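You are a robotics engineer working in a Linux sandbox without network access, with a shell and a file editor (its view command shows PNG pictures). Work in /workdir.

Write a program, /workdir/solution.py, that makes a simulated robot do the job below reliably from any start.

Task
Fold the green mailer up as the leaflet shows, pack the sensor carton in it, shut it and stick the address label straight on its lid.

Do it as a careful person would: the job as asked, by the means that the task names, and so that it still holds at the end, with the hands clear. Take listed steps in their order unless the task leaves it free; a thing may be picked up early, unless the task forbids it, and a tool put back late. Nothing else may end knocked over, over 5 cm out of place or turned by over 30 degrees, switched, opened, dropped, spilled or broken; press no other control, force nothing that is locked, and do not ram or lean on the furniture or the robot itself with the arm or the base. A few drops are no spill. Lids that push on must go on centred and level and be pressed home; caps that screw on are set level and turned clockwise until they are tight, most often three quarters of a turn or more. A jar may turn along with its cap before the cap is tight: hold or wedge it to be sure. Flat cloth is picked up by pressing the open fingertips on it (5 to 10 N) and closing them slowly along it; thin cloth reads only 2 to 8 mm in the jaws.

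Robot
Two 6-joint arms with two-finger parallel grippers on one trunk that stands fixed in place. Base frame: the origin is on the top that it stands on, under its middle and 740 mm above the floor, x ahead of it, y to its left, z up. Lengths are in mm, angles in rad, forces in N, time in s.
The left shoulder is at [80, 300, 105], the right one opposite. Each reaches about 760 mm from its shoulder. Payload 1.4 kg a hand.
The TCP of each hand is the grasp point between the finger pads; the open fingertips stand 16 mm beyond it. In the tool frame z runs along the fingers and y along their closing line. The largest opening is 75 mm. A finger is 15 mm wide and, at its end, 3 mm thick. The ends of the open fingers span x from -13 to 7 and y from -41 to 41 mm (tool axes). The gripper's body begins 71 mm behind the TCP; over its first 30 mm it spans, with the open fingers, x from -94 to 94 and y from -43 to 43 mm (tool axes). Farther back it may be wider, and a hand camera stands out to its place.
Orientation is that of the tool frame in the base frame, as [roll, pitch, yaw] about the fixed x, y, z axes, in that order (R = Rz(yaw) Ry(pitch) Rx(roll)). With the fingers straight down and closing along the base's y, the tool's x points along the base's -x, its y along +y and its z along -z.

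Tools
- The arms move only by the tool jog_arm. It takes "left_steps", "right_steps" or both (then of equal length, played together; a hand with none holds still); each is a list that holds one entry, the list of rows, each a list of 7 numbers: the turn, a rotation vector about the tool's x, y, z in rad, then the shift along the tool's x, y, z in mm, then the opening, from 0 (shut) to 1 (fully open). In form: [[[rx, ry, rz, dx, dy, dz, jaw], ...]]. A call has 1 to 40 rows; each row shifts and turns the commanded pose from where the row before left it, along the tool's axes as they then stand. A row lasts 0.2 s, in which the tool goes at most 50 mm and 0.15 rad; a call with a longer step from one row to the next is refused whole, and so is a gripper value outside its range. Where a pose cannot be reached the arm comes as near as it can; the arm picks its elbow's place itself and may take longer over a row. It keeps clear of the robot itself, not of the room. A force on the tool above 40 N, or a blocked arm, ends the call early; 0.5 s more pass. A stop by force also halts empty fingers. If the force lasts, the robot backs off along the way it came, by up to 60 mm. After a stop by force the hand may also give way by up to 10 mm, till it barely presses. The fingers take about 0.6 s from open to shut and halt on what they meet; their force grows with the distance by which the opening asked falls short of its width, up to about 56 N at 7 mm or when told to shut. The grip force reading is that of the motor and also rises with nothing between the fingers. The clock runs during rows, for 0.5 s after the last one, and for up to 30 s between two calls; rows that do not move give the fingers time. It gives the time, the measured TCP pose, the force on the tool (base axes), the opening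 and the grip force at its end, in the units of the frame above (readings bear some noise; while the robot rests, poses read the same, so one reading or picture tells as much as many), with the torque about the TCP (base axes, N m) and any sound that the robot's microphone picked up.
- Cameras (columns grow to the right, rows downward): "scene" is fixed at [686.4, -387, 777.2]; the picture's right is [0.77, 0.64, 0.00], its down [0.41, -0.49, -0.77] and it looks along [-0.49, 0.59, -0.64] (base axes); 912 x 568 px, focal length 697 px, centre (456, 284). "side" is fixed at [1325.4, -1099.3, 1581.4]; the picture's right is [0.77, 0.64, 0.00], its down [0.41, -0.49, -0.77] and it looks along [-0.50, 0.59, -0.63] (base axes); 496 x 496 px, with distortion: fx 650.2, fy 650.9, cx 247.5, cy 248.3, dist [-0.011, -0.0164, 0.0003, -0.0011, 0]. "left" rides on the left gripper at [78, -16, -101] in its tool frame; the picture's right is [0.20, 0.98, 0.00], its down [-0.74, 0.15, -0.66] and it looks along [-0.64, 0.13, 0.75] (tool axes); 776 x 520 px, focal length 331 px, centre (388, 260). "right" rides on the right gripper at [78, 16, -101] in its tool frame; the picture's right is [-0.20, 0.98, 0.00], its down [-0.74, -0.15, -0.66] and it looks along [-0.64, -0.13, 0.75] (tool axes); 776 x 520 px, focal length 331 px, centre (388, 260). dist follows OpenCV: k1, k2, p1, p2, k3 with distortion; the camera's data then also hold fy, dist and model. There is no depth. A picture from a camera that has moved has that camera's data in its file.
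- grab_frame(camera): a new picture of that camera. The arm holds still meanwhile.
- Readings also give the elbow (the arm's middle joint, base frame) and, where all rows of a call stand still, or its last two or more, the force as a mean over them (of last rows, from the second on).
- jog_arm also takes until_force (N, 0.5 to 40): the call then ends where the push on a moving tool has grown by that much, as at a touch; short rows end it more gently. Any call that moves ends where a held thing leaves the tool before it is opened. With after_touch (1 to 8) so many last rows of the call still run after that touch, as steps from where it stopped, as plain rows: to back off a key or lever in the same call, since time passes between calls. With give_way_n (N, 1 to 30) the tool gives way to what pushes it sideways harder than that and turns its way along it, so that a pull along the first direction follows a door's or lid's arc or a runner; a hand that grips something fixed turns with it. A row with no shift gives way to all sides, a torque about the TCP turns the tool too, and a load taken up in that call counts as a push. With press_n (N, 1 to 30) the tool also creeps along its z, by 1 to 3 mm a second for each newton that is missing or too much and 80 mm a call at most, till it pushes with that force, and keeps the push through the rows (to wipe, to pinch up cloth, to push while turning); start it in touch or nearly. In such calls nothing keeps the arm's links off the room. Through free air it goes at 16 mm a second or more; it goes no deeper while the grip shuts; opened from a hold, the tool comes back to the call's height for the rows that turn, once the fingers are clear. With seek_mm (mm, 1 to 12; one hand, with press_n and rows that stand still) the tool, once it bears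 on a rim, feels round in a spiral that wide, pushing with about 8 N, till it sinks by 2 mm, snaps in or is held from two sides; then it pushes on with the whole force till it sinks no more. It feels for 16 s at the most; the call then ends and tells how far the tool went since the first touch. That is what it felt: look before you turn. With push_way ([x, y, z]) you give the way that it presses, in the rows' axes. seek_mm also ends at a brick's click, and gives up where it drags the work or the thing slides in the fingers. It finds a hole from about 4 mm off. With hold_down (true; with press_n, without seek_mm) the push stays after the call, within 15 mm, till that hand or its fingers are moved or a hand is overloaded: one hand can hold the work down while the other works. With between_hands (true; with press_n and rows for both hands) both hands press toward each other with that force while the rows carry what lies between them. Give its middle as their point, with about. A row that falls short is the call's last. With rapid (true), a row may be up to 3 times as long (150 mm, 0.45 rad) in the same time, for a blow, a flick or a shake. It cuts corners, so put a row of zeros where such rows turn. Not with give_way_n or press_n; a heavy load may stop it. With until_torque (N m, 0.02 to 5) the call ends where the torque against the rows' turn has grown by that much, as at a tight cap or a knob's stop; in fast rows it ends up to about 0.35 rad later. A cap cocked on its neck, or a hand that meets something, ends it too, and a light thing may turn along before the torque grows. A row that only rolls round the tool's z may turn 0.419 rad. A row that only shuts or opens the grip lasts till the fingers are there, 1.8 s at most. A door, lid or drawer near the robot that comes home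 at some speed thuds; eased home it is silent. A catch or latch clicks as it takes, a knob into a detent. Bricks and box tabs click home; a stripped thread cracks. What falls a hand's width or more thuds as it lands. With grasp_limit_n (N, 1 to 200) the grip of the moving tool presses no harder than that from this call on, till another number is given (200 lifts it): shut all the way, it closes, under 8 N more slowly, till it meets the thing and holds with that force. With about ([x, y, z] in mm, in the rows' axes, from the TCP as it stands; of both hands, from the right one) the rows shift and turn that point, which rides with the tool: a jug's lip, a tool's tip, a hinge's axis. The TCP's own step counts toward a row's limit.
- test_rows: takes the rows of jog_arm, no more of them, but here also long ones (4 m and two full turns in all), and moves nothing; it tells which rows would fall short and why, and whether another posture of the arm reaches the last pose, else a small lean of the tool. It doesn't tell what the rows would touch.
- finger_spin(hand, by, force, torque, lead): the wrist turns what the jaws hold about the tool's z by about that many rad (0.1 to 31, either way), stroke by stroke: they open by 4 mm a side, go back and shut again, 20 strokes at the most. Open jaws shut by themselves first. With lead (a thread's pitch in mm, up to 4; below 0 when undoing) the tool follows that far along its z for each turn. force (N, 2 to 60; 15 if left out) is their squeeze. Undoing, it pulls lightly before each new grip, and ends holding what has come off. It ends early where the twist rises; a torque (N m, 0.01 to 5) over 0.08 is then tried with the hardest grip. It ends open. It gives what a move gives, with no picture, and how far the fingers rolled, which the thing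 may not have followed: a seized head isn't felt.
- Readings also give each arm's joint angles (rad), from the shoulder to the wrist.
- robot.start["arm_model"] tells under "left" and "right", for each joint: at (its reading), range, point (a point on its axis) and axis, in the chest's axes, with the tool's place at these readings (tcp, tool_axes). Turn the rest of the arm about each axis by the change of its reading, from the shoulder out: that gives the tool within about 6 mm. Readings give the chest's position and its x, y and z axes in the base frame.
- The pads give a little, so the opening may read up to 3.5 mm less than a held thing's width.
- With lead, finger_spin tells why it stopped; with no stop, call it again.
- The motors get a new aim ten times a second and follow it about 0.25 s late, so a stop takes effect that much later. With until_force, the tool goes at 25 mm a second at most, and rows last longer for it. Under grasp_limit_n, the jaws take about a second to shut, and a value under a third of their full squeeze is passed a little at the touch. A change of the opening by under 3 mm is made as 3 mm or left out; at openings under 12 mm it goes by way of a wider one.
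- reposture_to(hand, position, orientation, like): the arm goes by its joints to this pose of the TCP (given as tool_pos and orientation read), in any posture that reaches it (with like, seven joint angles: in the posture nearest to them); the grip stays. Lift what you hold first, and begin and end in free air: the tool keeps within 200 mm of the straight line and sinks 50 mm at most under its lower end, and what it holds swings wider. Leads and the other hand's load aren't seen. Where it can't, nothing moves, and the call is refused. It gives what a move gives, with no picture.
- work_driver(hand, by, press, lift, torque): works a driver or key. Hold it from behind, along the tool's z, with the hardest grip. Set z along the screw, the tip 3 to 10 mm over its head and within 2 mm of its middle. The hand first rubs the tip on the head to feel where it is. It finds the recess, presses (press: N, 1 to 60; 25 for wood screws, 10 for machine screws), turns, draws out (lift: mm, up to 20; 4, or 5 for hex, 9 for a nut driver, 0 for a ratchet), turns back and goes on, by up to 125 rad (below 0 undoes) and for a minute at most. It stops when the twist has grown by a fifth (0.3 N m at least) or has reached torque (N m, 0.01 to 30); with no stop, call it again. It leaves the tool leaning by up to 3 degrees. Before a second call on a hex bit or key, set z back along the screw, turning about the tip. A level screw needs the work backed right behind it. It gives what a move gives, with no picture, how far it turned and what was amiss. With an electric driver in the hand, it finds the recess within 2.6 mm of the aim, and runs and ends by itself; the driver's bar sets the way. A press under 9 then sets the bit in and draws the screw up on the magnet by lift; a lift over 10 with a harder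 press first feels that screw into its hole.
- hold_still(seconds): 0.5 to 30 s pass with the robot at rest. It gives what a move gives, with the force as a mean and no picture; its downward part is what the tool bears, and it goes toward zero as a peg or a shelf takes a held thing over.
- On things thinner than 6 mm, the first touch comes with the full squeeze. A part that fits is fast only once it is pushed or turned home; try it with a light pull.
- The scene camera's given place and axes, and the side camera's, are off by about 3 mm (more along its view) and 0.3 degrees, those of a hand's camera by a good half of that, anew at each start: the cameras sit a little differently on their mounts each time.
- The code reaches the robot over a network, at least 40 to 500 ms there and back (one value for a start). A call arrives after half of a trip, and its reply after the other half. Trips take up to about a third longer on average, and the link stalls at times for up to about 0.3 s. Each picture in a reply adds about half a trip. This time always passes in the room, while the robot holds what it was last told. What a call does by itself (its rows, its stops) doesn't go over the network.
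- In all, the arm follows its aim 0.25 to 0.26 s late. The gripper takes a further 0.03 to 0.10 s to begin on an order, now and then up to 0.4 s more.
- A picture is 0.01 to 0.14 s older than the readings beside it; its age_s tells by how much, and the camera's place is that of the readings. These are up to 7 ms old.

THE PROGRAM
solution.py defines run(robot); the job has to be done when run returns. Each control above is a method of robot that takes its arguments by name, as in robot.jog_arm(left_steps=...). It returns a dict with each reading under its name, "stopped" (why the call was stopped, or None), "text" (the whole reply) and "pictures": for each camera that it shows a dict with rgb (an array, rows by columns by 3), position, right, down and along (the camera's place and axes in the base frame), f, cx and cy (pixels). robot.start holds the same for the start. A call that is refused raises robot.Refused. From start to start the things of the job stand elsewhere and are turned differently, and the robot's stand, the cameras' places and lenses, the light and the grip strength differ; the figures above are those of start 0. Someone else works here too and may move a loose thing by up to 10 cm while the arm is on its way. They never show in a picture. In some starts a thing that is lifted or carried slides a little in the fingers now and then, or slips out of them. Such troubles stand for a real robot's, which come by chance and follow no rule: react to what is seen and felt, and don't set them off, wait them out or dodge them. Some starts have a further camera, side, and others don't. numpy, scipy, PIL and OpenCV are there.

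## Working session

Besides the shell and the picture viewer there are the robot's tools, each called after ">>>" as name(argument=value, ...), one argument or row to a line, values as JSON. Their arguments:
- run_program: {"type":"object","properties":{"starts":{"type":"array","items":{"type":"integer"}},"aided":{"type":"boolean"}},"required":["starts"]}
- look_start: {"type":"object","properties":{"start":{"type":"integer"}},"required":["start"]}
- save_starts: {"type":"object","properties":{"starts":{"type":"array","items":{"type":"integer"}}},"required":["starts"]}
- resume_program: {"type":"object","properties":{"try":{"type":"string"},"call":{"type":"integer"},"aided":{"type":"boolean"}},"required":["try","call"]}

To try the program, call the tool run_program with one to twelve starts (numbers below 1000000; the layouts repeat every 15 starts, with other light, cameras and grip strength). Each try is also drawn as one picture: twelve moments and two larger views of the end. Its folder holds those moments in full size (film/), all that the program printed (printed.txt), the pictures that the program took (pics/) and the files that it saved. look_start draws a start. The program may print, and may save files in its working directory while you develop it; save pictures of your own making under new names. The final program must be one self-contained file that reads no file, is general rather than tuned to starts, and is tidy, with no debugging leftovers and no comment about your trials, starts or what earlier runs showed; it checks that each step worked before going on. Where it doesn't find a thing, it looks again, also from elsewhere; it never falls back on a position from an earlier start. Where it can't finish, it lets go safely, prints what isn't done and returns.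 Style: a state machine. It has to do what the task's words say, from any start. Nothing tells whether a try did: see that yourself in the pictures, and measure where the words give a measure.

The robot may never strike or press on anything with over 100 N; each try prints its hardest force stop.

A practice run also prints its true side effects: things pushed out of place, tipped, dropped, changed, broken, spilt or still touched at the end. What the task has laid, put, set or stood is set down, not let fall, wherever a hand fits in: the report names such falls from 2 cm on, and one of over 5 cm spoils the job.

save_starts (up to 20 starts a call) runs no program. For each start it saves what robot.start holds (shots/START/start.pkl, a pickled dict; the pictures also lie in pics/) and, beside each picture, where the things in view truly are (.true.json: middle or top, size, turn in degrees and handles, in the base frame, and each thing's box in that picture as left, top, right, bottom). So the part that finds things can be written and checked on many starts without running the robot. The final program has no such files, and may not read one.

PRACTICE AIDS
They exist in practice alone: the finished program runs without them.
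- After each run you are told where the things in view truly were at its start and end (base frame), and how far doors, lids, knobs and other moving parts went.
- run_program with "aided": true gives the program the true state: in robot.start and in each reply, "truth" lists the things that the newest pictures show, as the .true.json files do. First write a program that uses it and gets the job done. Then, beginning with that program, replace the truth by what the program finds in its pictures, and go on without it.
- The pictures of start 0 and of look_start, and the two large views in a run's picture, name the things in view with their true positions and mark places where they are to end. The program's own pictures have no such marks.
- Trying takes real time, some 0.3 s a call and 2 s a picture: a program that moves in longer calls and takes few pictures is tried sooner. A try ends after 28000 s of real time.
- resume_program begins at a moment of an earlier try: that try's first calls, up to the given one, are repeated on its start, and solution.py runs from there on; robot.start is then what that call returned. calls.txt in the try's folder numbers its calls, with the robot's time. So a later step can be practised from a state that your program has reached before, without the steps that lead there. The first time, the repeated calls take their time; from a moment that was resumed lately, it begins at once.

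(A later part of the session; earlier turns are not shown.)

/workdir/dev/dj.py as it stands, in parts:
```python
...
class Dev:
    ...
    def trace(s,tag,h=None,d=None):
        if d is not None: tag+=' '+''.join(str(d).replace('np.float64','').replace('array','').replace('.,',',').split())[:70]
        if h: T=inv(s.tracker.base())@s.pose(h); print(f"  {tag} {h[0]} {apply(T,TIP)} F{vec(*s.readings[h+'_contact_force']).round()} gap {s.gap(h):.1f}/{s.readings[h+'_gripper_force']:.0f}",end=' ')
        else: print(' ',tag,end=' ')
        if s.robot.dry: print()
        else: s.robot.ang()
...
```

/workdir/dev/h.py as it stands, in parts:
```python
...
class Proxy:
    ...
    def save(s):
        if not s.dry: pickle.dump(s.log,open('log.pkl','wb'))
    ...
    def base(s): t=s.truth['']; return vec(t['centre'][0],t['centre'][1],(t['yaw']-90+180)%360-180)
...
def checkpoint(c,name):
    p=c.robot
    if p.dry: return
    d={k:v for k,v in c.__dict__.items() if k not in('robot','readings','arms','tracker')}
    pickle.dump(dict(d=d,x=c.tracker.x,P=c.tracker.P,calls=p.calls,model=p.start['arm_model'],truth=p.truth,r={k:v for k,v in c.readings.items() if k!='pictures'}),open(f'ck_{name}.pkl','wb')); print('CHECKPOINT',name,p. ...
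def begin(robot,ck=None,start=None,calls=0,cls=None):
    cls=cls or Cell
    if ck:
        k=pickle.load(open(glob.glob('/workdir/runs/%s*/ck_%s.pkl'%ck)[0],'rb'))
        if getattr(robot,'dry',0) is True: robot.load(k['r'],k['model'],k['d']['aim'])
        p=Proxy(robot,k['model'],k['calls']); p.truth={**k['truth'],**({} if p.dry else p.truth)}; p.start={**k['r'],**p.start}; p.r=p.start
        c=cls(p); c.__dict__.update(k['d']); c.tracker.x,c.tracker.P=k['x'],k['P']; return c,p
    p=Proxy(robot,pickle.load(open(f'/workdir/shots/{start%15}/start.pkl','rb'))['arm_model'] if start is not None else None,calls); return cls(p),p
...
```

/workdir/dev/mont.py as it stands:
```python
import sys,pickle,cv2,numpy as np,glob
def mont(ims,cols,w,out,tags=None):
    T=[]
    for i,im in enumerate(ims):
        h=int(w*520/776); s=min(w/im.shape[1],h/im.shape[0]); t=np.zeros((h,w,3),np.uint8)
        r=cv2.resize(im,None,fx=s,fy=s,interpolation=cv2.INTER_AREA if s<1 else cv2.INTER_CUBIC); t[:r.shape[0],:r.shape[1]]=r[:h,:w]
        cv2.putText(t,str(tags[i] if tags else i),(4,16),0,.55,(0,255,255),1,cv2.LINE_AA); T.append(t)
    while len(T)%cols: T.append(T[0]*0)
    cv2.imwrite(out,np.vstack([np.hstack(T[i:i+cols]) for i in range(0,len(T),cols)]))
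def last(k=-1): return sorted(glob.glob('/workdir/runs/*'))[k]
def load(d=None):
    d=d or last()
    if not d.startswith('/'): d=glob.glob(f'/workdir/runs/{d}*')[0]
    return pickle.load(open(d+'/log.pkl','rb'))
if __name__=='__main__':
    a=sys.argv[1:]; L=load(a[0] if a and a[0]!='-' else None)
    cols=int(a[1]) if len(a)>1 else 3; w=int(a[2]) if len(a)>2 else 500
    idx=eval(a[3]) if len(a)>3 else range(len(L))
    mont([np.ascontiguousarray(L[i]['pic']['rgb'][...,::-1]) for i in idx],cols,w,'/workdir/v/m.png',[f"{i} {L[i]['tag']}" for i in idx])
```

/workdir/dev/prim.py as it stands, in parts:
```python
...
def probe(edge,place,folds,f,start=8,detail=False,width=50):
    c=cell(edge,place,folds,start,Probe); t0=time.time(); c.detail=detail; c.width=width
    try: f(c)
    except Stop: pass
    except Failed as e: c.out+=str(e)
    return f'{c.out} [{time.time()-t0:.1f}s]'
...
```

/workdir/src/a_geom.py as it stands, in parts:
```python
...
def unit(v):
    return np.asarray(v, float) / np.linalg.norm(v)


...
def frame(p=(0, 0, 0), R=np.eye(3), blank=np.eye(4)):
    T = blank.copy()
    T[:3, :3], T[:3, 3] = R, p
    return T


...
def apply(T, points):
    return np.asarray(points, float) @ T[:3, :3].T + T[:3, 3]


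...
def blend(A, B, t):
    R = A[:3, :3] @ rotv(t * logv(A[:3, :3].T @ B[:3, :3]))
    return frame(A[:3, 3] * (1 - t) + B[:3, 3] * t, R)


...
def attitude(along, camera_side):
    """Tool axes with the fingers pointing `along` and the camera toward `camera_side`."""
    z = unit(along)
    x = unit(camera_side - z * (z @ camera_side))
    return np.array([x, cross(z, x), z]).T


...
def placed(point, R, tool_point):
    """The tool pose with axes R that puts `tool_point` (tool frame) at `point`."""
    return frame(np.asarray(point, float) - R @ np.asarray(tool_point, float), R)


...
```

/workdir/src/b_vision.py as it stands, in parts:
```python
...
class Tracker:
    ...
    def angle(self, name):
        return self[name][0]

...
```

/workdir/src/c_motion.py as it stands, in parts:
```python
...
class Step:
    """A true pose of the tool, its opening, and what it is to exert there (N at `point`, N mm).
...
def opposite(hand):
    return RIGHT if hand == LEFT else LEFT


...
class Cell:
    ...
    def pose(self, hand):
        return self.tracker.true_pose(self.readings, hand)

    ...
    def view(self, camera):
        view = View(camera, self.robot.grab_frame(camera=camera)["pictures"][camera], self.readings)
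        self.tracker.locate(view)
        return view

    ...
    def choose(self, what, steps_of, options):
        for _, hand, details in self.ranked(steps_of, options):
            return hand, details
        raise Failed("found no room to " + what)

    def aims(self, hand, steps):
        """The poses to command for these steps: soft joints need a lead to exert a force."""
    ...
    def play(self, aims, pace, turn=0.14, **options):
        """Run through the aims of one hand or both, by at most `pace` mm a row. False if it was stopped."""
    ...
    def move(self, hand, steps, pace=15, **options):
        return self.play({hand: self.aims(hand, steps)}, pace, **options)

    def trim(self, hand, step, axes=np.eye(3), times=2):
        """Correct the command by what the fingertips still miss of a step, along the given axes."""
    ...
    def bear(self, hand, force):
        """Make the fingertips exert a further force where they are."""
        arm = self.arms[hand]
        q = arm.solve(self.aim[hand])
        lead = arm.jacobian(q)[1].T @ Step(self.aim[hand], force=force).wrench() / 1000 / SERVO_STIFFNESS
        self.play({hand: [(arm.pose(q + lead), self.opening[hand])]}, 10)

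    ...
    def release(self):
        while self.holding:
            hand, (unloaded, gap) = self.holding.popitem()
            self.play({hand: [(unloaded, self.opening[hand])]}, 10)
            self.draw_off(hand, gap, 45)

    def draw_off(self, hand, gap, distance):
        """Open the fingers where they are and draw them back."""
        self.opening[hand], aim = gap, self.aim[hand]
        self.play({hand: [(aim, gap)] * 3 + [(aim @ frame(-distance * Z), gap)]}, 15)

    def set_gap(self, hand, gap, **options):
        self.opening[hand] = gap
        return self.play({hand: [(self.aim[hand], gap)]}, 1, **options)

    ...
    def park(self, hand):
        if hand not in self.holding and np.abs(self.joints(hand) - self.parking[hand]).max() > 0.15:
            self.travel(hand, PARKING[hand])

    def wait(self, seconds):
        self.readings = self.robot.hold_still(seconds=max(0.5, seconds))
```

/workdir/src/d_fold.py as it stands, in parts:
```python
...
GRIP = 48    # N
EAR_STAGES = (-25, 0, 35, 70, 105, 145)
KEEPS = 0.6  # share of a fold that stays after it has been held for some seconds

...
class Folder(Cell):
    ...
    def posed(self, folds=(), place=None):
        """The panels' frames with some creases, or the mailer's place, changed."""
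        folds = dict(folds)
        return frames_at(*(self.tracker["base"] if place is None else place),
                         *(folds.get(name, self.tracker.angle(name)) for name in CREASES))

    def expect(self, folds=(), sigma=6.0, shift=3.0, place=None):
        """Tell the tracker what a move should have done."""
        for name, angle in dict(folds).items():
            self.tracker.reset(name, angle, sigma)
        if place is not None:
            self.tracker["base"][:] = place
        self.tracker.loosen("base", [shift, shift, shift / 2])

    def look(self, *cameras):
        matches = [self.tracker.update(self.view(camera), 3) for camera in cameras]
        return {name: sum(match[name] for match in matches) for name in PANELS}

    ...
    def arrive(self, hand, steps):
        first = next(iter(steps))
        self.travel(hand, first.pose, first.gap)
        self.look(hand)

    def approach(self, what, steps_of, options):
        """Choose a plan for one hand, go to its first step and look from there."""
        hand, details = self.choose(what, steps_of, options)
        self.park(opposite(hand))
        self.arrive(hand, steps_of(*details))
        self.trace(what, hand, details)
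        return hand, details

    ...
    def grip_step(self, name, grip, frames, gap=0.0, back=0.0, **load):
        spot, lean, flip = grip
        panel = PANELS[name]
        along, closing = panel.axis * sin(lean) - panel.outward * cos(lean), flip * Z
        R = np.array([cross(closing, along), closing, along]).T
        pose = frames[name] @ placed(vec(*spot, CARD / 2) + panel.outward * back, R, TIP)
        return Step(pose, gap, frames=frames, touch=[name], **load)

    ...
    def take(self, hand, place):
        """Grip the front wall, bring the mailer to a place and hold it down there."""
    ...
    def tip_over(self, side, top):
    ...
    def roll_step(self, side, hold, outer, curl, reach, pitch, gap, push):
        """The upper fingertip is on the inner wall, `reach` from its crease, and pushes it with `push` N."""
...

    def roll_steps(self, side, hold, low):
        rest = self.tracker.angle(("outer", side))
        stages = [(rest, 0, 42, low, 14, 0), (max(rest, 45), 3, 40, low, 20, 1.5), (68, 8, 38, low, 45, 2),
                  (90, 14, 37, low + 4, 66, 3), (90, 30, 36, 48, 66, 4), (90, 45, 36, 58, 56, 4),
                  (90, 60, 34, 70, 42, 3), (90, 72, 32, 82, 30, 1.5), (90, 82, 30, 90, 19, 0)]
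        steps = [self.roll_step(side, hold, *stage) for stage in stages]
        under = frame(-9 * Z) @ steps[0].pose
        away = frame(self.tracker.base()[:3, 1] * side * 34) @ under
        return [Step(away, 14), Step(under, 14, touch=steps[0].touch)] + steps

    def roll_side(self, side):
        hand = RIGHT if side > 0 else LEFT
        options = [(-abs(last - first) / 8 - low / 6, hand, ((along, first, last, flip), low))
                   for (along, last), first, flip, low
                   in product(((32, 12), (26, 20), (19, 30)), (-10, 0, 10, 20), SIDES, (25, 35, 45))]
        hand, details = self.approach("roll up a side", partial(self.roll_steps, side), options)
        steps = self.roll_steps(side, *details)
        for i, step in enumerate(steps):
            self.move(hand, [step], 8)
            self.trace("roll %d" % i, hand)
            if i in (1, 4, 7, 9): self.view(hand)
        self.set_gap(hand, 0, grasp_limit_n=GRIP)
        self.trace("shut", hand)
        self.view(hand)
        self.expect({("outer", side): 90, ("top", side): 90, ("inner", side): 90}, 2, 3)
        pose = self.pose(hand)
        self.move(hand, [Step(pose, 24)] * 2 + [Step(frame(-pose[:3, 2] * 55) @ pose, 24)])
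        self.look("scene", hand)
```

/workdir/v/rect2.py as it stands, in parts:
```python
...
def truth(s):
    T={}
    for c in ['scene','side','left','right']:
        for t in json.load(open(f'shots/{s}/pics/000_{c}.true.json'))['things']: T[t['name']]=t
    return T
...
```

```bash
cd /workdir; python3 - <<'E'
import re
s=open('src/d_fold.py').read()
a=s.index("    def roll_steps(self")
s=s[:a]+'''    def roll_steps(self, side, hold, low):
        rest = self.tracker.angle(("outer", side))
        stages = [(rest, 0, 42, low, 14, 0), (max(rest, 45), 3, 40, low, 20, 1.5), (68, 8, 38, low, 45, 2),
                  (90, 14, 37, low + 4, 66, 3), (90, 30, 36, 48, 66, 4), (90, 45, 36, 58, 56, 4),
                  (90, 60, 34, 70, 42, 3), (90, 72, 33, 82, 30, 1.5), (90, 82, 34, 90, 26, 0)]
        steps = [self.roll_step(side, hold, *stage) for stage in stages]
        under = frame(-9 * Z) @ steps[0].pose
        away = frame(self.tracker.base()[:3, 1] * side * 34) @ under
        return [Step(away, 14), Step(under, 14, touch=steps[0].touch)] + steps

    def roll_side(self, side):
        hand = RIGHT if side > 0 else LEFT
        options = [(-abs(last - first) / 8 - low / 6, hand, ((along, first, last, flip), low))
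                   for (along, last), first, flip, low
                   in product(((27, 13), (22, 20), (17, 28)), (-10, 0, 10, 20), SIDES, (25, 35, 45))]
        hand, details = self.approach("roll up a side", partial(self.roll_steps, side), options)
        steps = self.roll_steps(side, *details)
        self.move(hand, steps, 8)
        self.trim(hand, steps[-1])
        self.trace("rolled", hand)
        self.set_gap(hand, 0, grasp_limit_n=200)
        self.trace("shut", hand)
        clicks, unloaded = self.readings["text"].count("click"), self.aim[hand]
        self.set_gap(hand, 0, grasp_limit_n=16)
        for _ in range(5):
            if clicks < 2 and apply(self.pose(hand), TIP)[2] > 7:
                self.bear(hand, -8 * Z)
                self.trace("down", hand)
                clicks += self.readings["text"].count("click")
        self.play({hand: [(frame((self.pose(hand) - unloaded)[2, 3] * Z) @ unloaded, 0)]}, 8)
        self.draw_off(hand, 24, 75)
        self.expect({(name, side): angle for name, angle in (LOCKED if clicks else SPRUNG).items()}, 3, 3)
        self.look("scene", hand)
        return clicks
'''
s=s.replace('KEEPS = 0.6 ','LOCKED = {"outer": 90, "top": 80, "inner": 100, "front ear": 90, "back ear": 90}\nSPRUNG = {"outer": 51, "top": 50, "inner": 40}\nKEEPS = 0.6 ')
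open('src/d_fold.py','w').write(s)
E
cat > dev/exp.py <<'E'
from dj import *
from d_fold import *
CK=('028_start1','pre')
def run(robot):
    c,p=begin(robot,ck=CK,cls=J)
    try: go(c,p)
    finally: p.save()
def go(c,p):
    t=c.tracker
    print('clicks',c.roll_side(-1)); c.trace('left'); c.park(LEFT); checkpoint(c,'left')
    c.release(); c.trace('released'); c.look('scene')
    c.tip_over(1,52); c.trace('tip'); checkpoint(c,'tip')
    c.take(LEFT,vec(c.table_edge-62,50,-180)); checkpoint(c,'pre')
    print('clicks',c.roll_side(1)); c.trace('right'); c.park(RIGHT); checkpoint(c,'right')
E
cd dev; python3 dry.py 028 2>&1 | tail -30 | cut -c1-200
```

```text
  roll up a side ((27,10,13,-1),35) l [  26.9 -224.4   30.1] F[0. 0. 1.] gap 14.0/0 
  rolled l [ 27. -82.  29.] F[0. 0. 1.] gap 26.0/0 
  shut l [ 27. -82.  29.] F[0. 0. 1.] gap 2.4/0 
  down l [ 35.1 -91.2  11.2] F[0. 0. 1.] gap 2.4/0 
  down l [ 40.9 -97.7  -4.9] F[0. 0. 1.] gap 2.4/0 
clicks 0
  left 
  released 
  tip the mailer (((88.5,55),0,-1),) r [57.8 55.1 71.5] F[-0.  0. 17.] gap 17.0/60 
  around r [57.1 55.1 33.5] F[-0.  0. 17.] gap 17.0/60 
  gripped r [57.1 55.1 33.5] F[-0.  0. 17.] gap 2.4/60 
  tipped r [57.7 94.2 46.6] F[-0.  0. 17.] gap 2.4/60 
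  down r [57.6 55.1 33.5] F[-0.  0. 17.] gap 2.4/60 
  tip 
  take the mailer (((97.5,-38),-37,1),) l [ 62.6 -37.9  71.2] F[0. 0. 1.] gap 17.0/0 
  around l [ 60.1 -37.9  42.4] F[0. 0. 1.] gap 17.0/0 
  gripped l [ 60.1 -37.9  42.4] F[0. 0. 1.] gap 2.4/0 
  holds l [ 89.9 -78.9   1.9] F[0. 0. 1.] gap 2.4/0 
  roll up a side ((27,10,13,1),25) r [ 27.1 223.7  27.9] F[-0.  0. 17.] gap 14.0/60 
  rolled r [27.  82.2 29. ] F[-0.  0. 17.] gap 26.0/60 
  shut r [27.  82.2 29. ] F[-0.  0. 17.] gap 2.4/60 
  down r [37.3 93.5 11. ] F[-0.  0. 17.] gap 2.4/60 
  down r [ 44.9 101.6  -4.9] F[-0.  0. 17.] gap 2.4/60 
clicks 0
  right 
dry ok, robot s 84.2 cpu 6.0
```

>>> resume_program(
  try="028_start1",
  call=222,
  aided=true,
)

```text
start 1: the program ran to its end; ended at 686 s after 55 calls; force stops 0; side effects: post box front is still touched; picture: runs/030_start1/film.png
truly, at the start (base frame, mm): green mailer middle [199.0, 242.0, 2.0], turned 103.0 degrees; sensor carton middle [136.0, -116.0, 16.0], turned 91.0 degrees; green mailer inside top [195.0, 241.0, 3.0], turned 103.0 degrees; address label middle [124.0, 554.0, 75.0], turned 91.0 degrees; green mailer front wall middle [282.0, 262.0, 2.0], turned to 0.0 degrees (shut 90.0, open 0.0); green mailer right front ear middle [256.0, 368.0, 2.0], turned to -0.0 degrees (shut 90.0, open 0.0); green mailer left front ear middle [307.0, 154.0, 2.0], turned to -0.0 degrees (shut 90.0, open 0.0); green mailer right outer wall middle [172.0, 356.0, 2.0], turned to -0.0 degrees (shut 90.0, open 0.0); green mailer left outer wall middle [226.0, 127.0, 2.0], turned to -0.0 degrees (shut 90.0, open 0.0); green mailer right wall top middle [164.0, 388.0, 2.0], turned to 0.0 degrees (shut 90.0,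 open 0.0); green mailer left wall top middle [234.0, 96.0, 2.0], turned to 0.0 degrees (shut 90.0, open 0.0); green mailer right inner wall middle [157.0, 418.0, 2.0], turned to 0.0 degrees (shut 90.0, open 0.0); green mailer left inner wall middle [241.0, 65.0, 2.0], turned to 0.0 degrees (shut 90.0, open 0.0); green mailer back wall middle [116.0, 222.0, 2.0], turned to -0.0 degrees (shut 90.0, open 0.0); green mailer right back ear middle [92.0, 329.0, 2.0], turned to 0.0 degrees (shut 90.0, open 0.0); green mailer left back ear middle [143.0, 115.0, 2.0], turned to 0.0 degrees (shut 90.0, open 0.0)
truly, at the end (base frame, mm): green mailer middle [332.0, 52.0, 2.0], turned -90.0 degrees; sensor carton middle [136.0, -116.0, 16.0], turned 91.0 degrees; green mailer inside top [336.0, 52.0, 4.0], turned -90.0 degrees; address label middle [124.0, 554.0, 75.0], turned 91.0 degrees; green mailer left front ear middle [300.0, 138.0, 30.0], turned to 89.5 degrees (shut 90.0, open 0.0); green mailer front wall middle [275.0, 52.0, 30.0], turned to 89.0 degrees (shut 90.0, open 0.0); green mailer left wall top middle [332.0, 138.0, 61.0], turned to 78.5 degrees (shut 90.0, open 0.0); green mailer left inner wall middle [332.0, 134.0, 33.0], turned to 100.6 degrees (shut 90.0, open 0.0); green mailer left outer wall middle [332.0, 141.0, 32.0], turned to 89.6 degrees (shut 90.0, open 0.0); green mailer left back ear middle [364.0, 137.0, 31.0], turned to 89.5 degrees (shut 90.0, open 0.0); green mailer back wall middle [389.0, 52.0, 32.0], turned to 89.3 degrees (shut 90.0, open 0.0); green mailer left lid wing middle [388.0, 151.0, 117.0], turned to 1.3 degrees (shut 90.0, open 0.0); green mailer lid middle [388.0, 52.0, 116.0], turned to 0.2 degrees (shut 90.0, open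 0.0); green mailer right front ear middle [300.0, -33.0, 30.0], turned to 89.5 degrees (shut 90.0, open 0.0); green mailer right inner wall middle [332.0, -29.0, 33.0], turned to 99.3 degrees (shut 90.0, open 0.0); green mailer right wall top middle [331.0, -33.0, 61.0], turned to 79.9 degrees (shut 90.0, open 0.0)
truly, parts that move: green mailer front wall turns from 90 (shut) to 0 (open) degrees: 0 at the start, 0 to 90 on the way, 89 at the end; green mailer right front ear turns from 90 (shut) to 0 (open) degrees: -0 at the start, -0 to 90 on the way, 89.5 at the end; green mailer left front ear turns from 90 (shut) to 0 (open) degrees: -0 at the start, -0 to 89.7 on the way, 89.5 at the end; green mailer right outer wall turns from 90 (shut) to 0 (open) degrees: -0 at the start, -0 to 90.4 on the way, 89.6 at the end; green mailer left outer wall turns from 90 (shut) to 0 (open) degrees: -0 at the start, -0 to 90.2 on the way, 89.6 at the end; green mailer right wall top turns from 90 (shut) to 0 (open) degrees: 0 at the start, 0 to 99.4 on the way, 79.9 at the end; green mailer left wall top turns from 90 (shut) to 0 (open) degrees: 0 at the start, 0 to 79.8 on the way, 78.5 at the end; green mailer right inner wall turns from 90 (shut) to 0 (open) degrees: 0 at the start, -0.1 to 110.3 on the way, 99.3 at the end
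0 | [ 332.  -49. -180.] 0 c245
  gripped r [58.1 54.  34.2] F[ 0. -0.  1.] gap 2.5/59 FR=89 fe+=68 fe-=90 o-=90 t-=79 i-=100 BA=88 be+=82 be-=90 | [ 330.  -49. -180.] 0 c246
  tipped r [52.9 96.6 49.7] F[ 0. -3.  7.] gap 2.5/60 FR=86 fe+=83 fe-=90 o+=51 o-=90 t-=79 i-=100 BA=88 be+=85 be-=90 | [ 338.  -85. -179.] 51 c247
  down r [54.9 56.9 34.8] F[ 0. -0.  2.] gap 2.5/59 FR=87 fe+=84 fe-=90 o+=26 o-=90 t-=79 i-=100 BA=88 be+=82 be-=90 | [ 334.  -52. -180.] 0 c249
   look 6 sr [  0 204] err [-1.9  3.2  0.2] FR-2 fe+-16 [w-=2]
   ADOPT
  tip FR=87 fe+=84 fe-=90 o+=26 o-=90 t-=79 i-=100 BA=88 be+=82 be-=90 | [ 334.  -52. -180.] 0 c254
CHECKPOINT tip 254
   look 10 l [65 87] err [-0.4  0.2  0.4] [w-=2]
  take the mailer (((97.5,-38),-44,1),) l [ 55.2 -39.9  75.3] F[-1.  1. -0.] gap 17.1/0 FR=87 fe+=84 fe-=90 o+=26 o-=90 t-=79 i-=100 BA=88 be+=82 be-=90 | [ 334.  -52. -180.] 0 c257
  around l [ 55.8 -38.8  45.5] F[ 0. -1. -1.] gap 17.1/0 FR=87 fe+=84 fe-=90 o+=26 o-=90 t-=79 i-=100 BA=88 be+=82 be-=90 | [ 334.  -52. -180.] 0 c258
  gripped l [ 54.8 -38.3  45.2] F[-0.  1.  0.] gap 2.5/59 FR=88 fe+=84 fe-=90 o+=26 o-=90 t-=79 i-=101 BA=88 be+=82 be-=90 | [ 336.  -52. -180.] 0 c259
  holds l [ 58.5 -43.5  41.3] F[-0. -0. 17.] gap 2.5/59 FR=88 fe+=84 fe-=90 o+=26 o-=90 t-=79 i-=101 BA=88 be+=82 be-=90 | [332.  51. 179.] 0 c262
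   look 11 s [ 0 32] err [ 0. -1.  1.] [w-=2]
CHECKPOINT pre 263
   look 12 r [66 72] err [-1.3  1.   0.2] [w-=2]
  roll up a side ((17,20,28,1),35) r [ 11.3 230.3  30. ] F[-0. -0.  1.] gap 13.9/0 FR=88 fe+=84 fe-=90 o+=26 o-=90 t-=79 i-=101 BA=88 be+=82 be-=90 | [332.  51. 179.] 0 c265
  rolled r [15.6 79.6 28. ] F[-0.  0.  4.] gap 25.4/2 FR=88 fe+=90 fe-=90 o+=90 o-=90 t+=99 t-=79 i+=56 i-=101 BA=88 be+=90 be-=90 | [ 332.   52. -180.] 0 c268
  shut r [15.4 85.8 27.9] F[-1. -1.  3.] gap 8.4/59 FR=88 fe+=90 fe-=90 o+=90 o-=90 t+=70 t-=79 i+=110 i-=101 BA=88 be+=90 be-=90 | [ 332.   52. -180.] 0 c269
  down r [17.2 85.6 26.7] F[-0. -1. 13.] gap 9.0/20 FR=88 fe+=90 fe-=90 o+=90 o-=90 t+=70 t-=78 i+=110 i-=101 BA=88 be+=90 be-=90 | [ 332.   52. -180.] 0 c271
  TEXT 272 None ['heard: click, click']
  down r [17.9 85.4 24.4] F[-2. -1. 20.] gap 9.0/18 FR=88 fe+=90 fe-=90 o+=90 o-=90 t+=80 t-=78 i+=101 i-=101 BA=88 be+=90 be-=90 | [ 332.   52. -180.] 0 c272
   look 13 sr [54 86] err [-2.4  0.6 -0. ] [w-=2]
clicks 2
  right FR=89 fe+=90 fe-=90 o+=90 o-=90 t+=80 t-=78 i+=99 i-=101 BA=88 be+=90 be-=90 | [ 332.   52. -180.] 1 c276
CHECKPOINT right 277
```

```bash
cd /workdir; head -22 runs/030_start1/printed.txt | cut -c1-200; cd dev; python3 mont.py 030 3 500 "[1,2,4,11,13,14]"
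```

```text
   look 0 l [119 123] err [ 0.9 -0.6 -0.1] o-+5 [w-=2]
  roll up a side ((27,10,13,-1),35) l [  26.  -225.5   30.3] F[ 2.  1. -1.] gap 13.9/0 FR=89 fe+=68 fe-=82 o-=21 BA=82 be+=82 be-=82 | [ 331.  -50. -180.] 0 c224
  rolled l [ 24.5 -79.6  25.8] F[ 1. -2.  3.] gap 24.2/1 FR=89 fe+=68 fe-=89 o-=89 t-=74 i-=85 BA=82 be+=82 be-=89 | [ 331.  -50. -180.] 0 c227
  shut l [ 25.2 -86.   25.2] F[ 0. -1.  4.] gap 8.4/59 FR=88 fe+=68 fe-=90 o-=90 t-=72 i-=109 BA=82 be+=82 be-=90 | [ 332.  -49. -180.] 0 c228
  down l [ 24.6 -87.1  24.3] F[-1.  0. 10.] gap 9.0/21 FR=88 fe+=68 fe-=90 o-=90 t-=72 i-=108 BA=83 be+=82 be-=90 | [ 332.  -49. -180.] 0 c230
  down l [ 25.5 -86.4  23.8] F[-1.  1. 18.] gap 9.0/20 FR=88 fe+=68 fe-=90 o-=90 t-=72 i-=108 BA=83 be+=82 be-=90 | [ 332.  -49. -180.] 0 c231
  down l [ 25.  -86.9  21. ] F[-1.  1. 23.] gap 9.0/19 FR=88 fe+=68 fe-=90 o-=90 t-=73 i-=107 BA=83 be+=82 be-=90 | [ 332.  -49. -180.] 0 c232
  TEXT 233 None ['heard: click, click']
  down l [ 26.2 -87.    8.1] F[-1.  2. 23.] gap 9.3/20 FR=88 fe+=68 fe-=90 o-=90 t-=80 i-=101 BA=84 be+=82 be-=90 | [ 332.  -49. -180.] 0 c233
   look 1 sl [ 33 113] err [-3.7 -3.5 -2.1] BA-6 [w-=2]
clicks 2
  left FR=89 fe+=68 fe-=90 o-=90 t-=79 i-=100 BA=88 be+=82 be-=90 | [ 332.  -49. -180.] 0 c237
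CHECKPOINT left 238
  released FR=89 fe+=68 fe-=90 o-=90 t-=79 i-=100 BA=88 be+=82 be-=90 | [ 332.  -49. -180.] 0 c240
   look 3 s [ 0 73] err [-3.7 -3.5 -2.1] BA-6 [w-=2]
   ADOPT
   look 5 r [80 86] err [0.1 0.2 0.2] [w-=2]
  tip the mailer (((88.5,55),0,-1),) r [61.1 56.8 69.6] F[-1. -0. -0.] gap 17.4/0 FR=89 fe+=68 fe-=90 o-=90 t-=79 i-=100 BA=88 be+=82 be-=90 | [ 332.  -49. -180.] 0 c244
  around r [58.2 53.6 34.6] F[-0. -0.  0.] gap 17.4/0 FR=89 fe+=68 fe-=90 o-=90 t-=79 i-=100 BA=88 be+=82 be-=90 | [ 332.  -49. -180.] 0 c245
  gripped r [58.1 54.  34.2] F[ 0. -0.  1.] gap 2.5/59 FR=89 fe+=68 fe-=90 o-=90 t-=79 i-=100 BA=88 be+=82 be-=90 | [ 330.  -49. -180.] 0 c246
  tipped r [52.9 96.6 49.7] F[ 0. -3.  7.] gap 2.5/60 FR=86 fe+=83 fe-=90 o+=51 o-=90 t-=79 i-=100 BA=88 be+=85 be-=90 | [ 338.  -85. -179.] 51 c247
  down r [54.9 56.9 34.8] F[ 0. -0.  2.] gap 2.5/59 FR=87 fe+=84 fe-=90 o+=26 o-=90 t-=79 i-=100 BA=88 be+=82 be-=90 | [ 334.  -52. -180.] 0 c249
```

View /workdir/v/m.png

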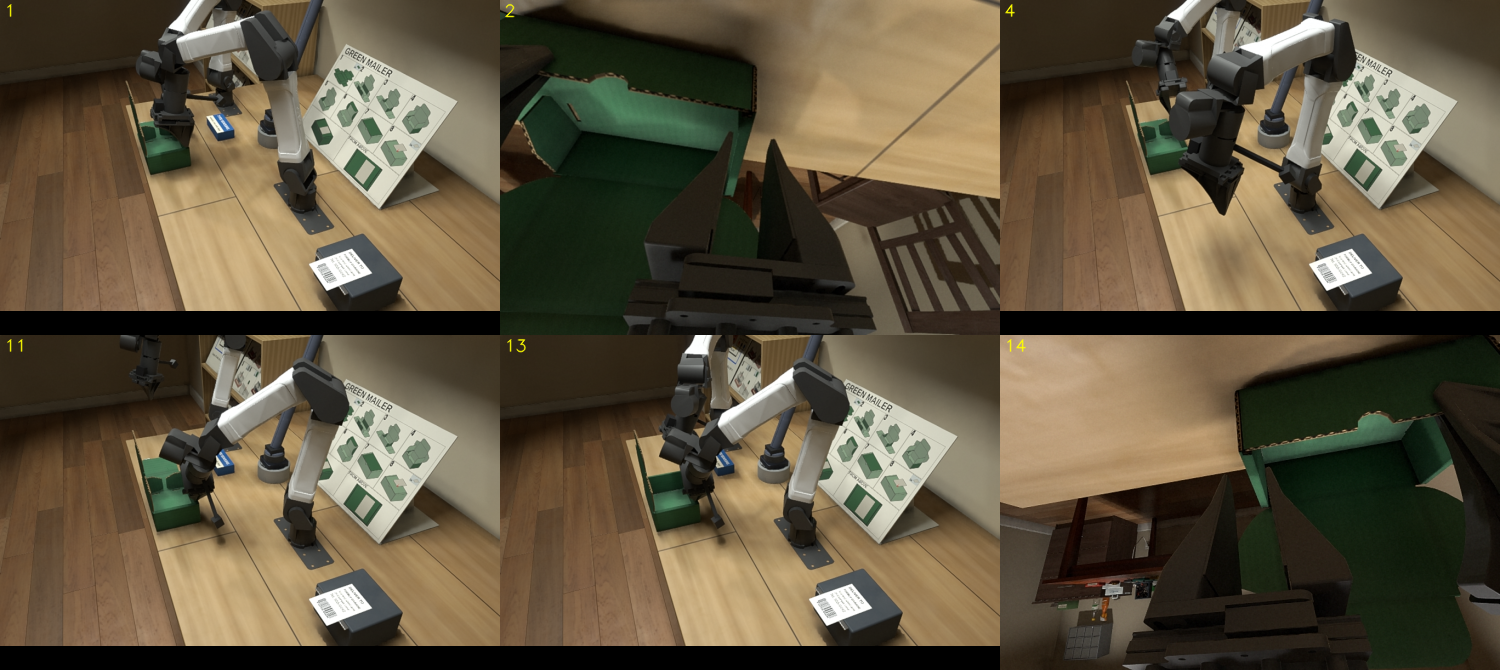

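```bash
cd /workdir; cat > src/e_pack.py <<'E'
from d_fold import *


# ---------------------------------------------------------------- packing and shutting

CARTON = vec(115, 56, 32)
WINGS = {RIGHT: ("wing", 1), LEFT: ("wing", -1)}


class Packer(Folder):
    """Ways to pack the carton and to shut the lid over it."""

    def carton_steps(self, carton, lean, flip, turn, tilt, shift):
        """The carton goes in tilted, so that the hand keeps off the open lid."""
        hold = placed((0, 0, 14), attitude(vec(sin(lean), 0, -cos(lean)), flip * X), TIP)
        goal = self.tracker.base() @ frame((shift, 0, CARD + CARTON[1] / 2 * sin(tilt)), rot(Y, tilt) @ rot(Z, turn))
        start, end = carton @ hold, goal @ hold
        lifted, over = frame(78 * Z) @ start, frame(goal[:3, 2] * 74) @ end
        touch = ["carton", "base"]
        return [Step(frame(55 * Z) @ start, 75), Step(start, 75, touch=touch),
                *(Step(blend(lifted, over, t), CARTON[1], touch=touch) for t in np.linspace(0, 1, 6)),
                Step(end, CARTON[1] + 8, touch=touch)]

    def pack(self, carton):
        options = [(-abs(lean) / 10 - tilt / 4, hand, (lean, flip, turn, tilt, shift))
                   for hand, lean, flip, turn, tilt, shift
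                   in product(HANDS, (0, 15, -15), SIDES, (90, -90), (8, 14, 20), (-6, 0, 6))]
        hand, details = self.approach("pack the carton", partial(self.carton_steps, carton), options)
        steps = self.carton_steps(carton, *details)
        self.move(hand, steps[:1])
        self.trim(hand, steps[0])
        self.move(hand, steps[1:2], 12)
        self.set_gap(hand, 0, grasp_limit_n=20)
        self.trace("gripped", hand)
        for step in steps[2:]:
            step.gap = 0
        self.move(hand, steps[2:-1], 20)
        self.trace("over", hand)
        self.view(hand)
        self.move(hand, steps[-1:], 10)
        self.trace("down", hand)
        self.draw_off(hand, CARTON[1] + 10, 80)
        del self.things["carton"]
        self.expect(shift=4)
        self.look("scene", hand)

    def tuck_step(self, grip, tuck, lid, gap=0.0):
        return self.grip_step("tuck", grip, self.posed({"tuck": tuck, "lid": lid}), gap)

    def fold_tuck(self, top):
        """The other hand holds the mailer; the tuck flap is gripped at its side and rolled over."""
        hand, rest, lid = opposite(*self.holding), self.tracker.angle("tuck"), self.tracker.angle("lid")
        side, settled = WINGS[hand][1], max(rest, 0.56 * top)

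        def steps_of(grip, last):
            around, leaving = self.tuck_step(grip, rest, lid, 24), self.tuck_step(grip, settled, lid, 20)
            return [Step(around.pose @ frame(-45 * Z), 24), around,
                    *(self.tuck_step(grip, *angles) for angles in np.linspace((rest, lid), (top, last), 7)),
                    leaving, Step(leaving.pose @ frame(-40 * Z), 20, frames=leaving.frames)]

        options = [(-abs(last) / 4, hand, (((-250, side * 50), side * lean, flip), last))
                   for lean, flip, last in product((90, 75, 60, 45), SIDES, (0, -8))]
        hand, details = self.approach("fold the tuck flap", steps_of, options)
        steps = steps_of(*details)
        self.move(hand, steps[:2], 12)
        self.set_gap(hand, 0, grasp_limit_n=GRIP)
        self.trace("gripped", hand)
        self.move(hand, steps[3:-2])
        self.trace("over", hand)
        self.wait(4)
        self.move(hand, [self.tuck_step(details[0], *angles) for angles in np.linspace((top, details[1]), (settled, lid), 4)])
        self.draw_off(hand, 20, 40)
        self.expect({"tuck": settled, "lid": lid}, 6, 2)
        self.look("scene", hand)

    def wing_steps(self, hand, grip, low):
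        """Round the wing, fold it just past square, and lower the lid until it is between the side walls."""
        wing, rest, lid = WINGS[hand], self.tracker.angle(WINGS[hand]), self.tracker.angle("lid")

        def step(angle, lid, gap=0.0, push=0.0):
            frames = self.posed({"lid": lid, **{name: angle for name in WINGS.values()}})
            step = self.grip_step(wing, grip, frames, gap)
            step.force = push * unit(apply(frames["lid"], (-115, wing[1] * 77, 0)) - apply(step.pose, TIP))
            return step

        around, leaving = step(rest, lid, 24), step(92, low, 14)
        return [Step(around.pose @ frame(-40 * Z), 24), around,
                *(step(*angles, 0, 1) for angles in np.linspace((rest, lid), (96, 0), 6)),
                *(step(96, angle, 0, 3) for angle in np.linspace(0, low, 5)[1:]),
                leaving, Step(leaving.pose @ frame(-40 * Z), 14, frames=leaving.frames)]

    def wing_options(self, hand, low):
        side = WINGS[hand][1]
        return [(-lean / 4, hand, (hand, ((-190, side * 110), -side * lean, flip), low))
                for lean, flip in product((40, 50, 60, 70), SIDES)]

    def fold_wings(self, low):
        plans = {hand: self.choose("fold the wings", self.wing_steps, self.wing_options(hand, low))[1] for hand in HANDS}
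        self.trace("wings", LEFT, plans)
        for hand in HANDS:
            self.arrive(hand, self.wing_steps(*plans[hand]))
        steps = {hand: self.wing_steps(*plans[hand]) for hand in HANDS}

        def together(first, last, pace, **options):
            self.play({hand: self.aims(hand, steps[hand][first:last]) for hand in HANDS}, pace, **options)

        together(0, 2, 12)
        together(2, 3, 12, grasp_limit_n=GRIP)
        self.trace("gripped", LEFT); self.trace("gripped", RIGHT)
        together(3, 8, 12)
        self.trace("square", LEFT); self.view(LEFT); self.view(RIGHT)
        together(8, 12, 8)
        self.trace("lowered", LEFT); self.view(LEFT); self.view(RIGHT)
        self.wait(3)
        together(12, 13, 8)
        together(13, 14, 12)
        self.expect({"lid": low, **{name: 88 for name in WINGS.values()}}, 5, 4)
        self.look("scene", *HANDS)
E
cat > dev/t20.py <<'E'
from prim import *
import e_pack
class PP(Probe,e_pack.Packer): pass
import prim; prim.Probe=PP
TRAY={'front':89,'back':89,**{(n,s):a for n,a in LOCKED.items() for s in SIDES}}
def carton(c):
    a=c.robot.truth['sensor carton']; return frame(vec(*a['centre'])*(1,1,0),rot(Z,a['yaw']-90))
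if __name__=='__main__':
  for edge,st in ((394,1),(345,2)):
    for y in (-50,0,50):
        print(edge,y,'pack',probe(edge,(edge-62,y,-180),TRAY,lambda c:c.pack(carton(c)),st))
        for h in HANDS: print(edge,y,'tuck',probe(edge,(edge-62,y,-180),TRAY,lambda c:(c.take(h,vec(edge-62,y,-180)),c.fold_tuck(115)),st,width=40))
        for h in HANDS:
          for low in (35,45): print(edge,y,'wing',low,probe(edge,(edge-62,y,-180),{**TRAY,'tuck':64},lambda c:c.approach('w',c.wing_steps,c.wing_options(h,low)),st))
E
cd dev; python3 t20.py 2>&1 | cut -c1-220
```

```text
394 -50 pack -- [0.7s]
394 -50 tuck 11 l (((97.5,-38),-44,1),) || -- [0.1s]
394 -50 tuck 11 r (((97.5,38),44,-1),) || -- [0.1s]
394 -50 wing 35 -- [0.0s]
394 -50 wing 45 -- [0.0s]
394 -50 wing 35 -- [0.0s]
394 -50 wing 45 -- [0.0s]
394 0 pack -- [0.7s]
394 0 tuck 11 l (((97.5,-38),-44,1),) || -- [0.1s]
394 0 tuck 11 r (((97.5,38),44,-1),) || -- [0.1s]
394 0 wing 35 -- [0.0s]
394 0 wing 45 -- [0.0s]
394 0 wing 35 -- [0.0s]
394 0 wing 45 -- [0.0s]
394 50 pack -- [0.7s]
394 50 tuck 11 l (((97.5,-38),-44,1),) || -- [0.1s]
394 50 tuck 11 r (((97.5,38),44,-1),) || -- [0.1s]
394 50 wing 35 -- [0.0s]
394 50 wing 45 -- [0.0s]
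394 50 wing 35 -- [0.0s]
394 50 wing 45 -- [0.0s]
345 -50 pack -- [0.9s]
345 -50 tuck 11 l (((97.5,-38),-44,1),) || -- [0.1s]
345 -50 tuck 11 r (((97.5,38),44,-1),) || -- [0.1s]
345 -50 wing 35 -- [0.0s]
345 -50 wing 45 -- [0.0s]
345 -50 wing 35 -- [0.0s]
345 -50 wing 45 -- [0.0s]
345 0 pack -- [0.8s]
345 0 tuck 11 l (((97.5,-38),-44,1),) || -- [0.1s]
345 0 tuck 11 r (((97.5,38),44,-1),) || -- [0.1s]
345 0 wing 35 -- [0.0s]
345 0 wing 45 -- [0.0s]
345 0 wing 35 -- [0.0s]
345 0 wing 45 -- [0.0s]
345 50 pack -- [0.8s]
345 50 tuck 11 l (((97.5,-38),-44,1),) || -- [0.1s]
345 50 tuck 11 r (((97.5,38),44,-1),) || -- [0.1s]
345 50 wing 35 -- [0.0s]
345 50 wing 45 -- [0.0s]
345 50 wing 35 -- [0.0s]
345 50 wing 45 -- [0.0s]
```

```bash
cd /workdir; sed -i 's/(((-250, side \* 50), side \* lean, flip), last)/(((-250, side * 50), -side * lean, flip), last)/; s/((-190, side \* 110), -side \* lean, flip)/((-190, side * 110), side * lean, flip)/' src/e_pack.py; cd dev; cat > t21.py <<'E'
from t20 import *
edge,st,y=394,1,0
print(edge,y,'pack',probe(edge,(edge-62,y,-180),TRAY,lambda c:c.pack(carton(c)),st,True))
for y in (-50,0,50): print(edge,y,'tuck',probe(edge,(edge-62,y,-180),TRAY,lambda c:(c.take(LEFT,vec(edge-62,y,-180)),c.fold_tuck(115)),st,True))
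for low in (35,45): print(edge,y,'wing',low,probe(edge,(edge-62,0,-180),{**TRAY,'tuck':64},lambda c:c.approach('w',c.wing_steps,c.wing_options(LEFT,low)),st,True))
E
python3 t21.py 2>&1 | cut -c1-220
```

```text
     r (15,-1,-90,14,-6) . . . . . . . . -3:rootA/FR
     r (-15,1,90,14,-6) -1:j5 -1:j5 -1:j5 11:j3 . . . . -3:rootA/FR
     l (0,1,-90,20,6) 6:robot -2:robot 3:j3 10:j3 . . . . -3:rootB/FR
     l (0,-1,90,20,6) 7:j3 . 1:j3 -2:j3 -1:j3 3:j3 11:j3 . -3:rootB/FR
394 0 pack -- [8.8s]
     r (((-250,50),-60,-1),-8) 6:j3 . 12:rootA/w+ 9:rootB/w+ 5:rootB/w+ -0:rootB/w+ -1:rootB/w+ -3:rootB/w+ -9:j3 -1:rootB/w+ .
     r (((-250,50),-75,-1),-8) 5:j3 5:rail/w+ -1:rootA/w+ -8:rootB/w+ -9:rootB/w+ -7:rootB/w+ -6:rootB/w+ -6:rootB/w+ -7:rail/w+ -8:rootB/w+ 6:j4
     r (((-250,50),-75,1),-8) 0:j3 11:j4 11:j4 . . . 6:j2 -1:j2 -9:j3 9:j2 9:j4
     r (((-250,50),-75,-1),0) 5:j3 5:rail/w+ -1:rootA/w+ -8:rootB/w+ -9:rootB/w+ -7:rootB/w+ -6:rootB/w+ -6:rootB/w+ -11:j3 -8:rootB/w+ 6:j4
394 -50 tuck 11 l (((97.5,-38),-44,1),) || -- [1.2s]
     r (((-250,50),-75,1),-8) 11:j4 . . . . . 8:j2 2:j2 -4:j3 10:j2 8:j2
     r (((-250,50),-60,-1),-8) . 2:j5 2:j5 3:j5 5:rootB/w+ -0:rootB/w+ -1:rootB/w+ -3:rootB/w+ -5:rootB/w+ -1:rootB/w+ 11:j2
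     r (((-250,50),-90,1),-8) -1:j4 6:j4 6:j4 7:j4 8:j4 8:j4 9:j4 9:j4 -5:rail/w+ 9:j4 1:j4
     r (((-250,50),-90,1),0) -1:j4 6:j4 6:j4 7:j4 8:j4 9:j4 9:j2 7:j2 -5:rail/w+ 9:j4 1:j4
394 0 tuck 11 l (((97.5,-38),-44,1),) || -- [1.3s]
     r (((-250,50),-75,1),-8) . . . . . . 12:j2 6:j2 0:j3 . 9:j2
     r (((-250,50),-90,1),-8) 7:j4 . . . . . . 11:rail/w+ -5:rail/w+ . 11:j4
     r (((-250,50),-90,1),0) 7:j4 . . . . . . 10:j2 -5:rail/w+ . 11:j4
     r (((-250,50),-60,1),-8) . . . . . . 11:j2 3:j2 -9:j3 . 10:j2
394 50 tuck 11 l (((97.5,-38),-44,1),) || 0 r (((-250,50),-75,1),-8) [1.3s]
     l ('left',((-190,-110),-40,-1),35) . . . . . . 4:rootB/TU -7:rootB/TU -7:rootB/TU -7:rootB/TU -7:rootB/TU -7:rootB/TU -7:rootB/TU 5:j2
     l ('left',((-190,-110),-70,-1),35) -2:j3 7:rootB/TU 8:j3 9:rootB/TU 7:rootB/TU 2:rootB/TU -5:rootB/TU -8:rootB/TU -8:rootB/TU -8:rootB/TU -8:rootB/TU -8:rootB/TU -8:rootB/TU .
     l ('left',((-190,-110),-60,-1),35) 4:j3 . . . 12:rootB/TU 6:rootB/TU -3:rootB/TU -10:rootB/TU -10:rootB/TU -10:rootB/TU -10:rootB/TU -10:rootB/TU -8:rootB/TU .
     l ('left',((-190,-110),-50,-1),35) 9:j3 . . . . 10:rootB/TU -0:rootB/TU -10:rootB/TU -10:rootB/TU -10:rootB/TU -10:rootB/TU -10:rootB/TU -9:rootB/TU .
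394 50 wing 35 -- [1.0s]
     l ('left',((-190,-110),-70,-1),45) -2:j3 7:rootB/TU 8:j3 9:rootB/TU 7:rootB/TU 2:rootB/TU -5:rootB/TU -8:rootB/TU -8:rootB/TU -8:rootB/TU -8:rootB/TU -8:rootB/TU -8:rootB/TU .
     l ('left',((-190,-110),-60,-1),45) 4:j3 . . . 12:rootB/TU 6:rootB/TU -3:rootB/TU -10:rootB/TU -10:rootB/TU -10:rootB/TU -10:rootB/TU -10:rootB/TU -8:rootB/TU .
     l ('left',((-190,-110),-50,-1),45) 9:j3 . . . . 10:rootB/TU -0:rootB/TU -10:rootB/TU -10:rootB/TU -10:rootB/TU -10:rootB/TU -10:rootB/TU -9:rootB/TU 1:cam/table
     l ('left',((-190,-110),-40,1),45) . . . -13:j5 -42:j5 -63:j5 -37:j5 -8:j5 -7:j5 -12:j5 -32:j5 -53:j5 -53:j5 -68:link2
394 50 wing 45 -- [1.0s]
```

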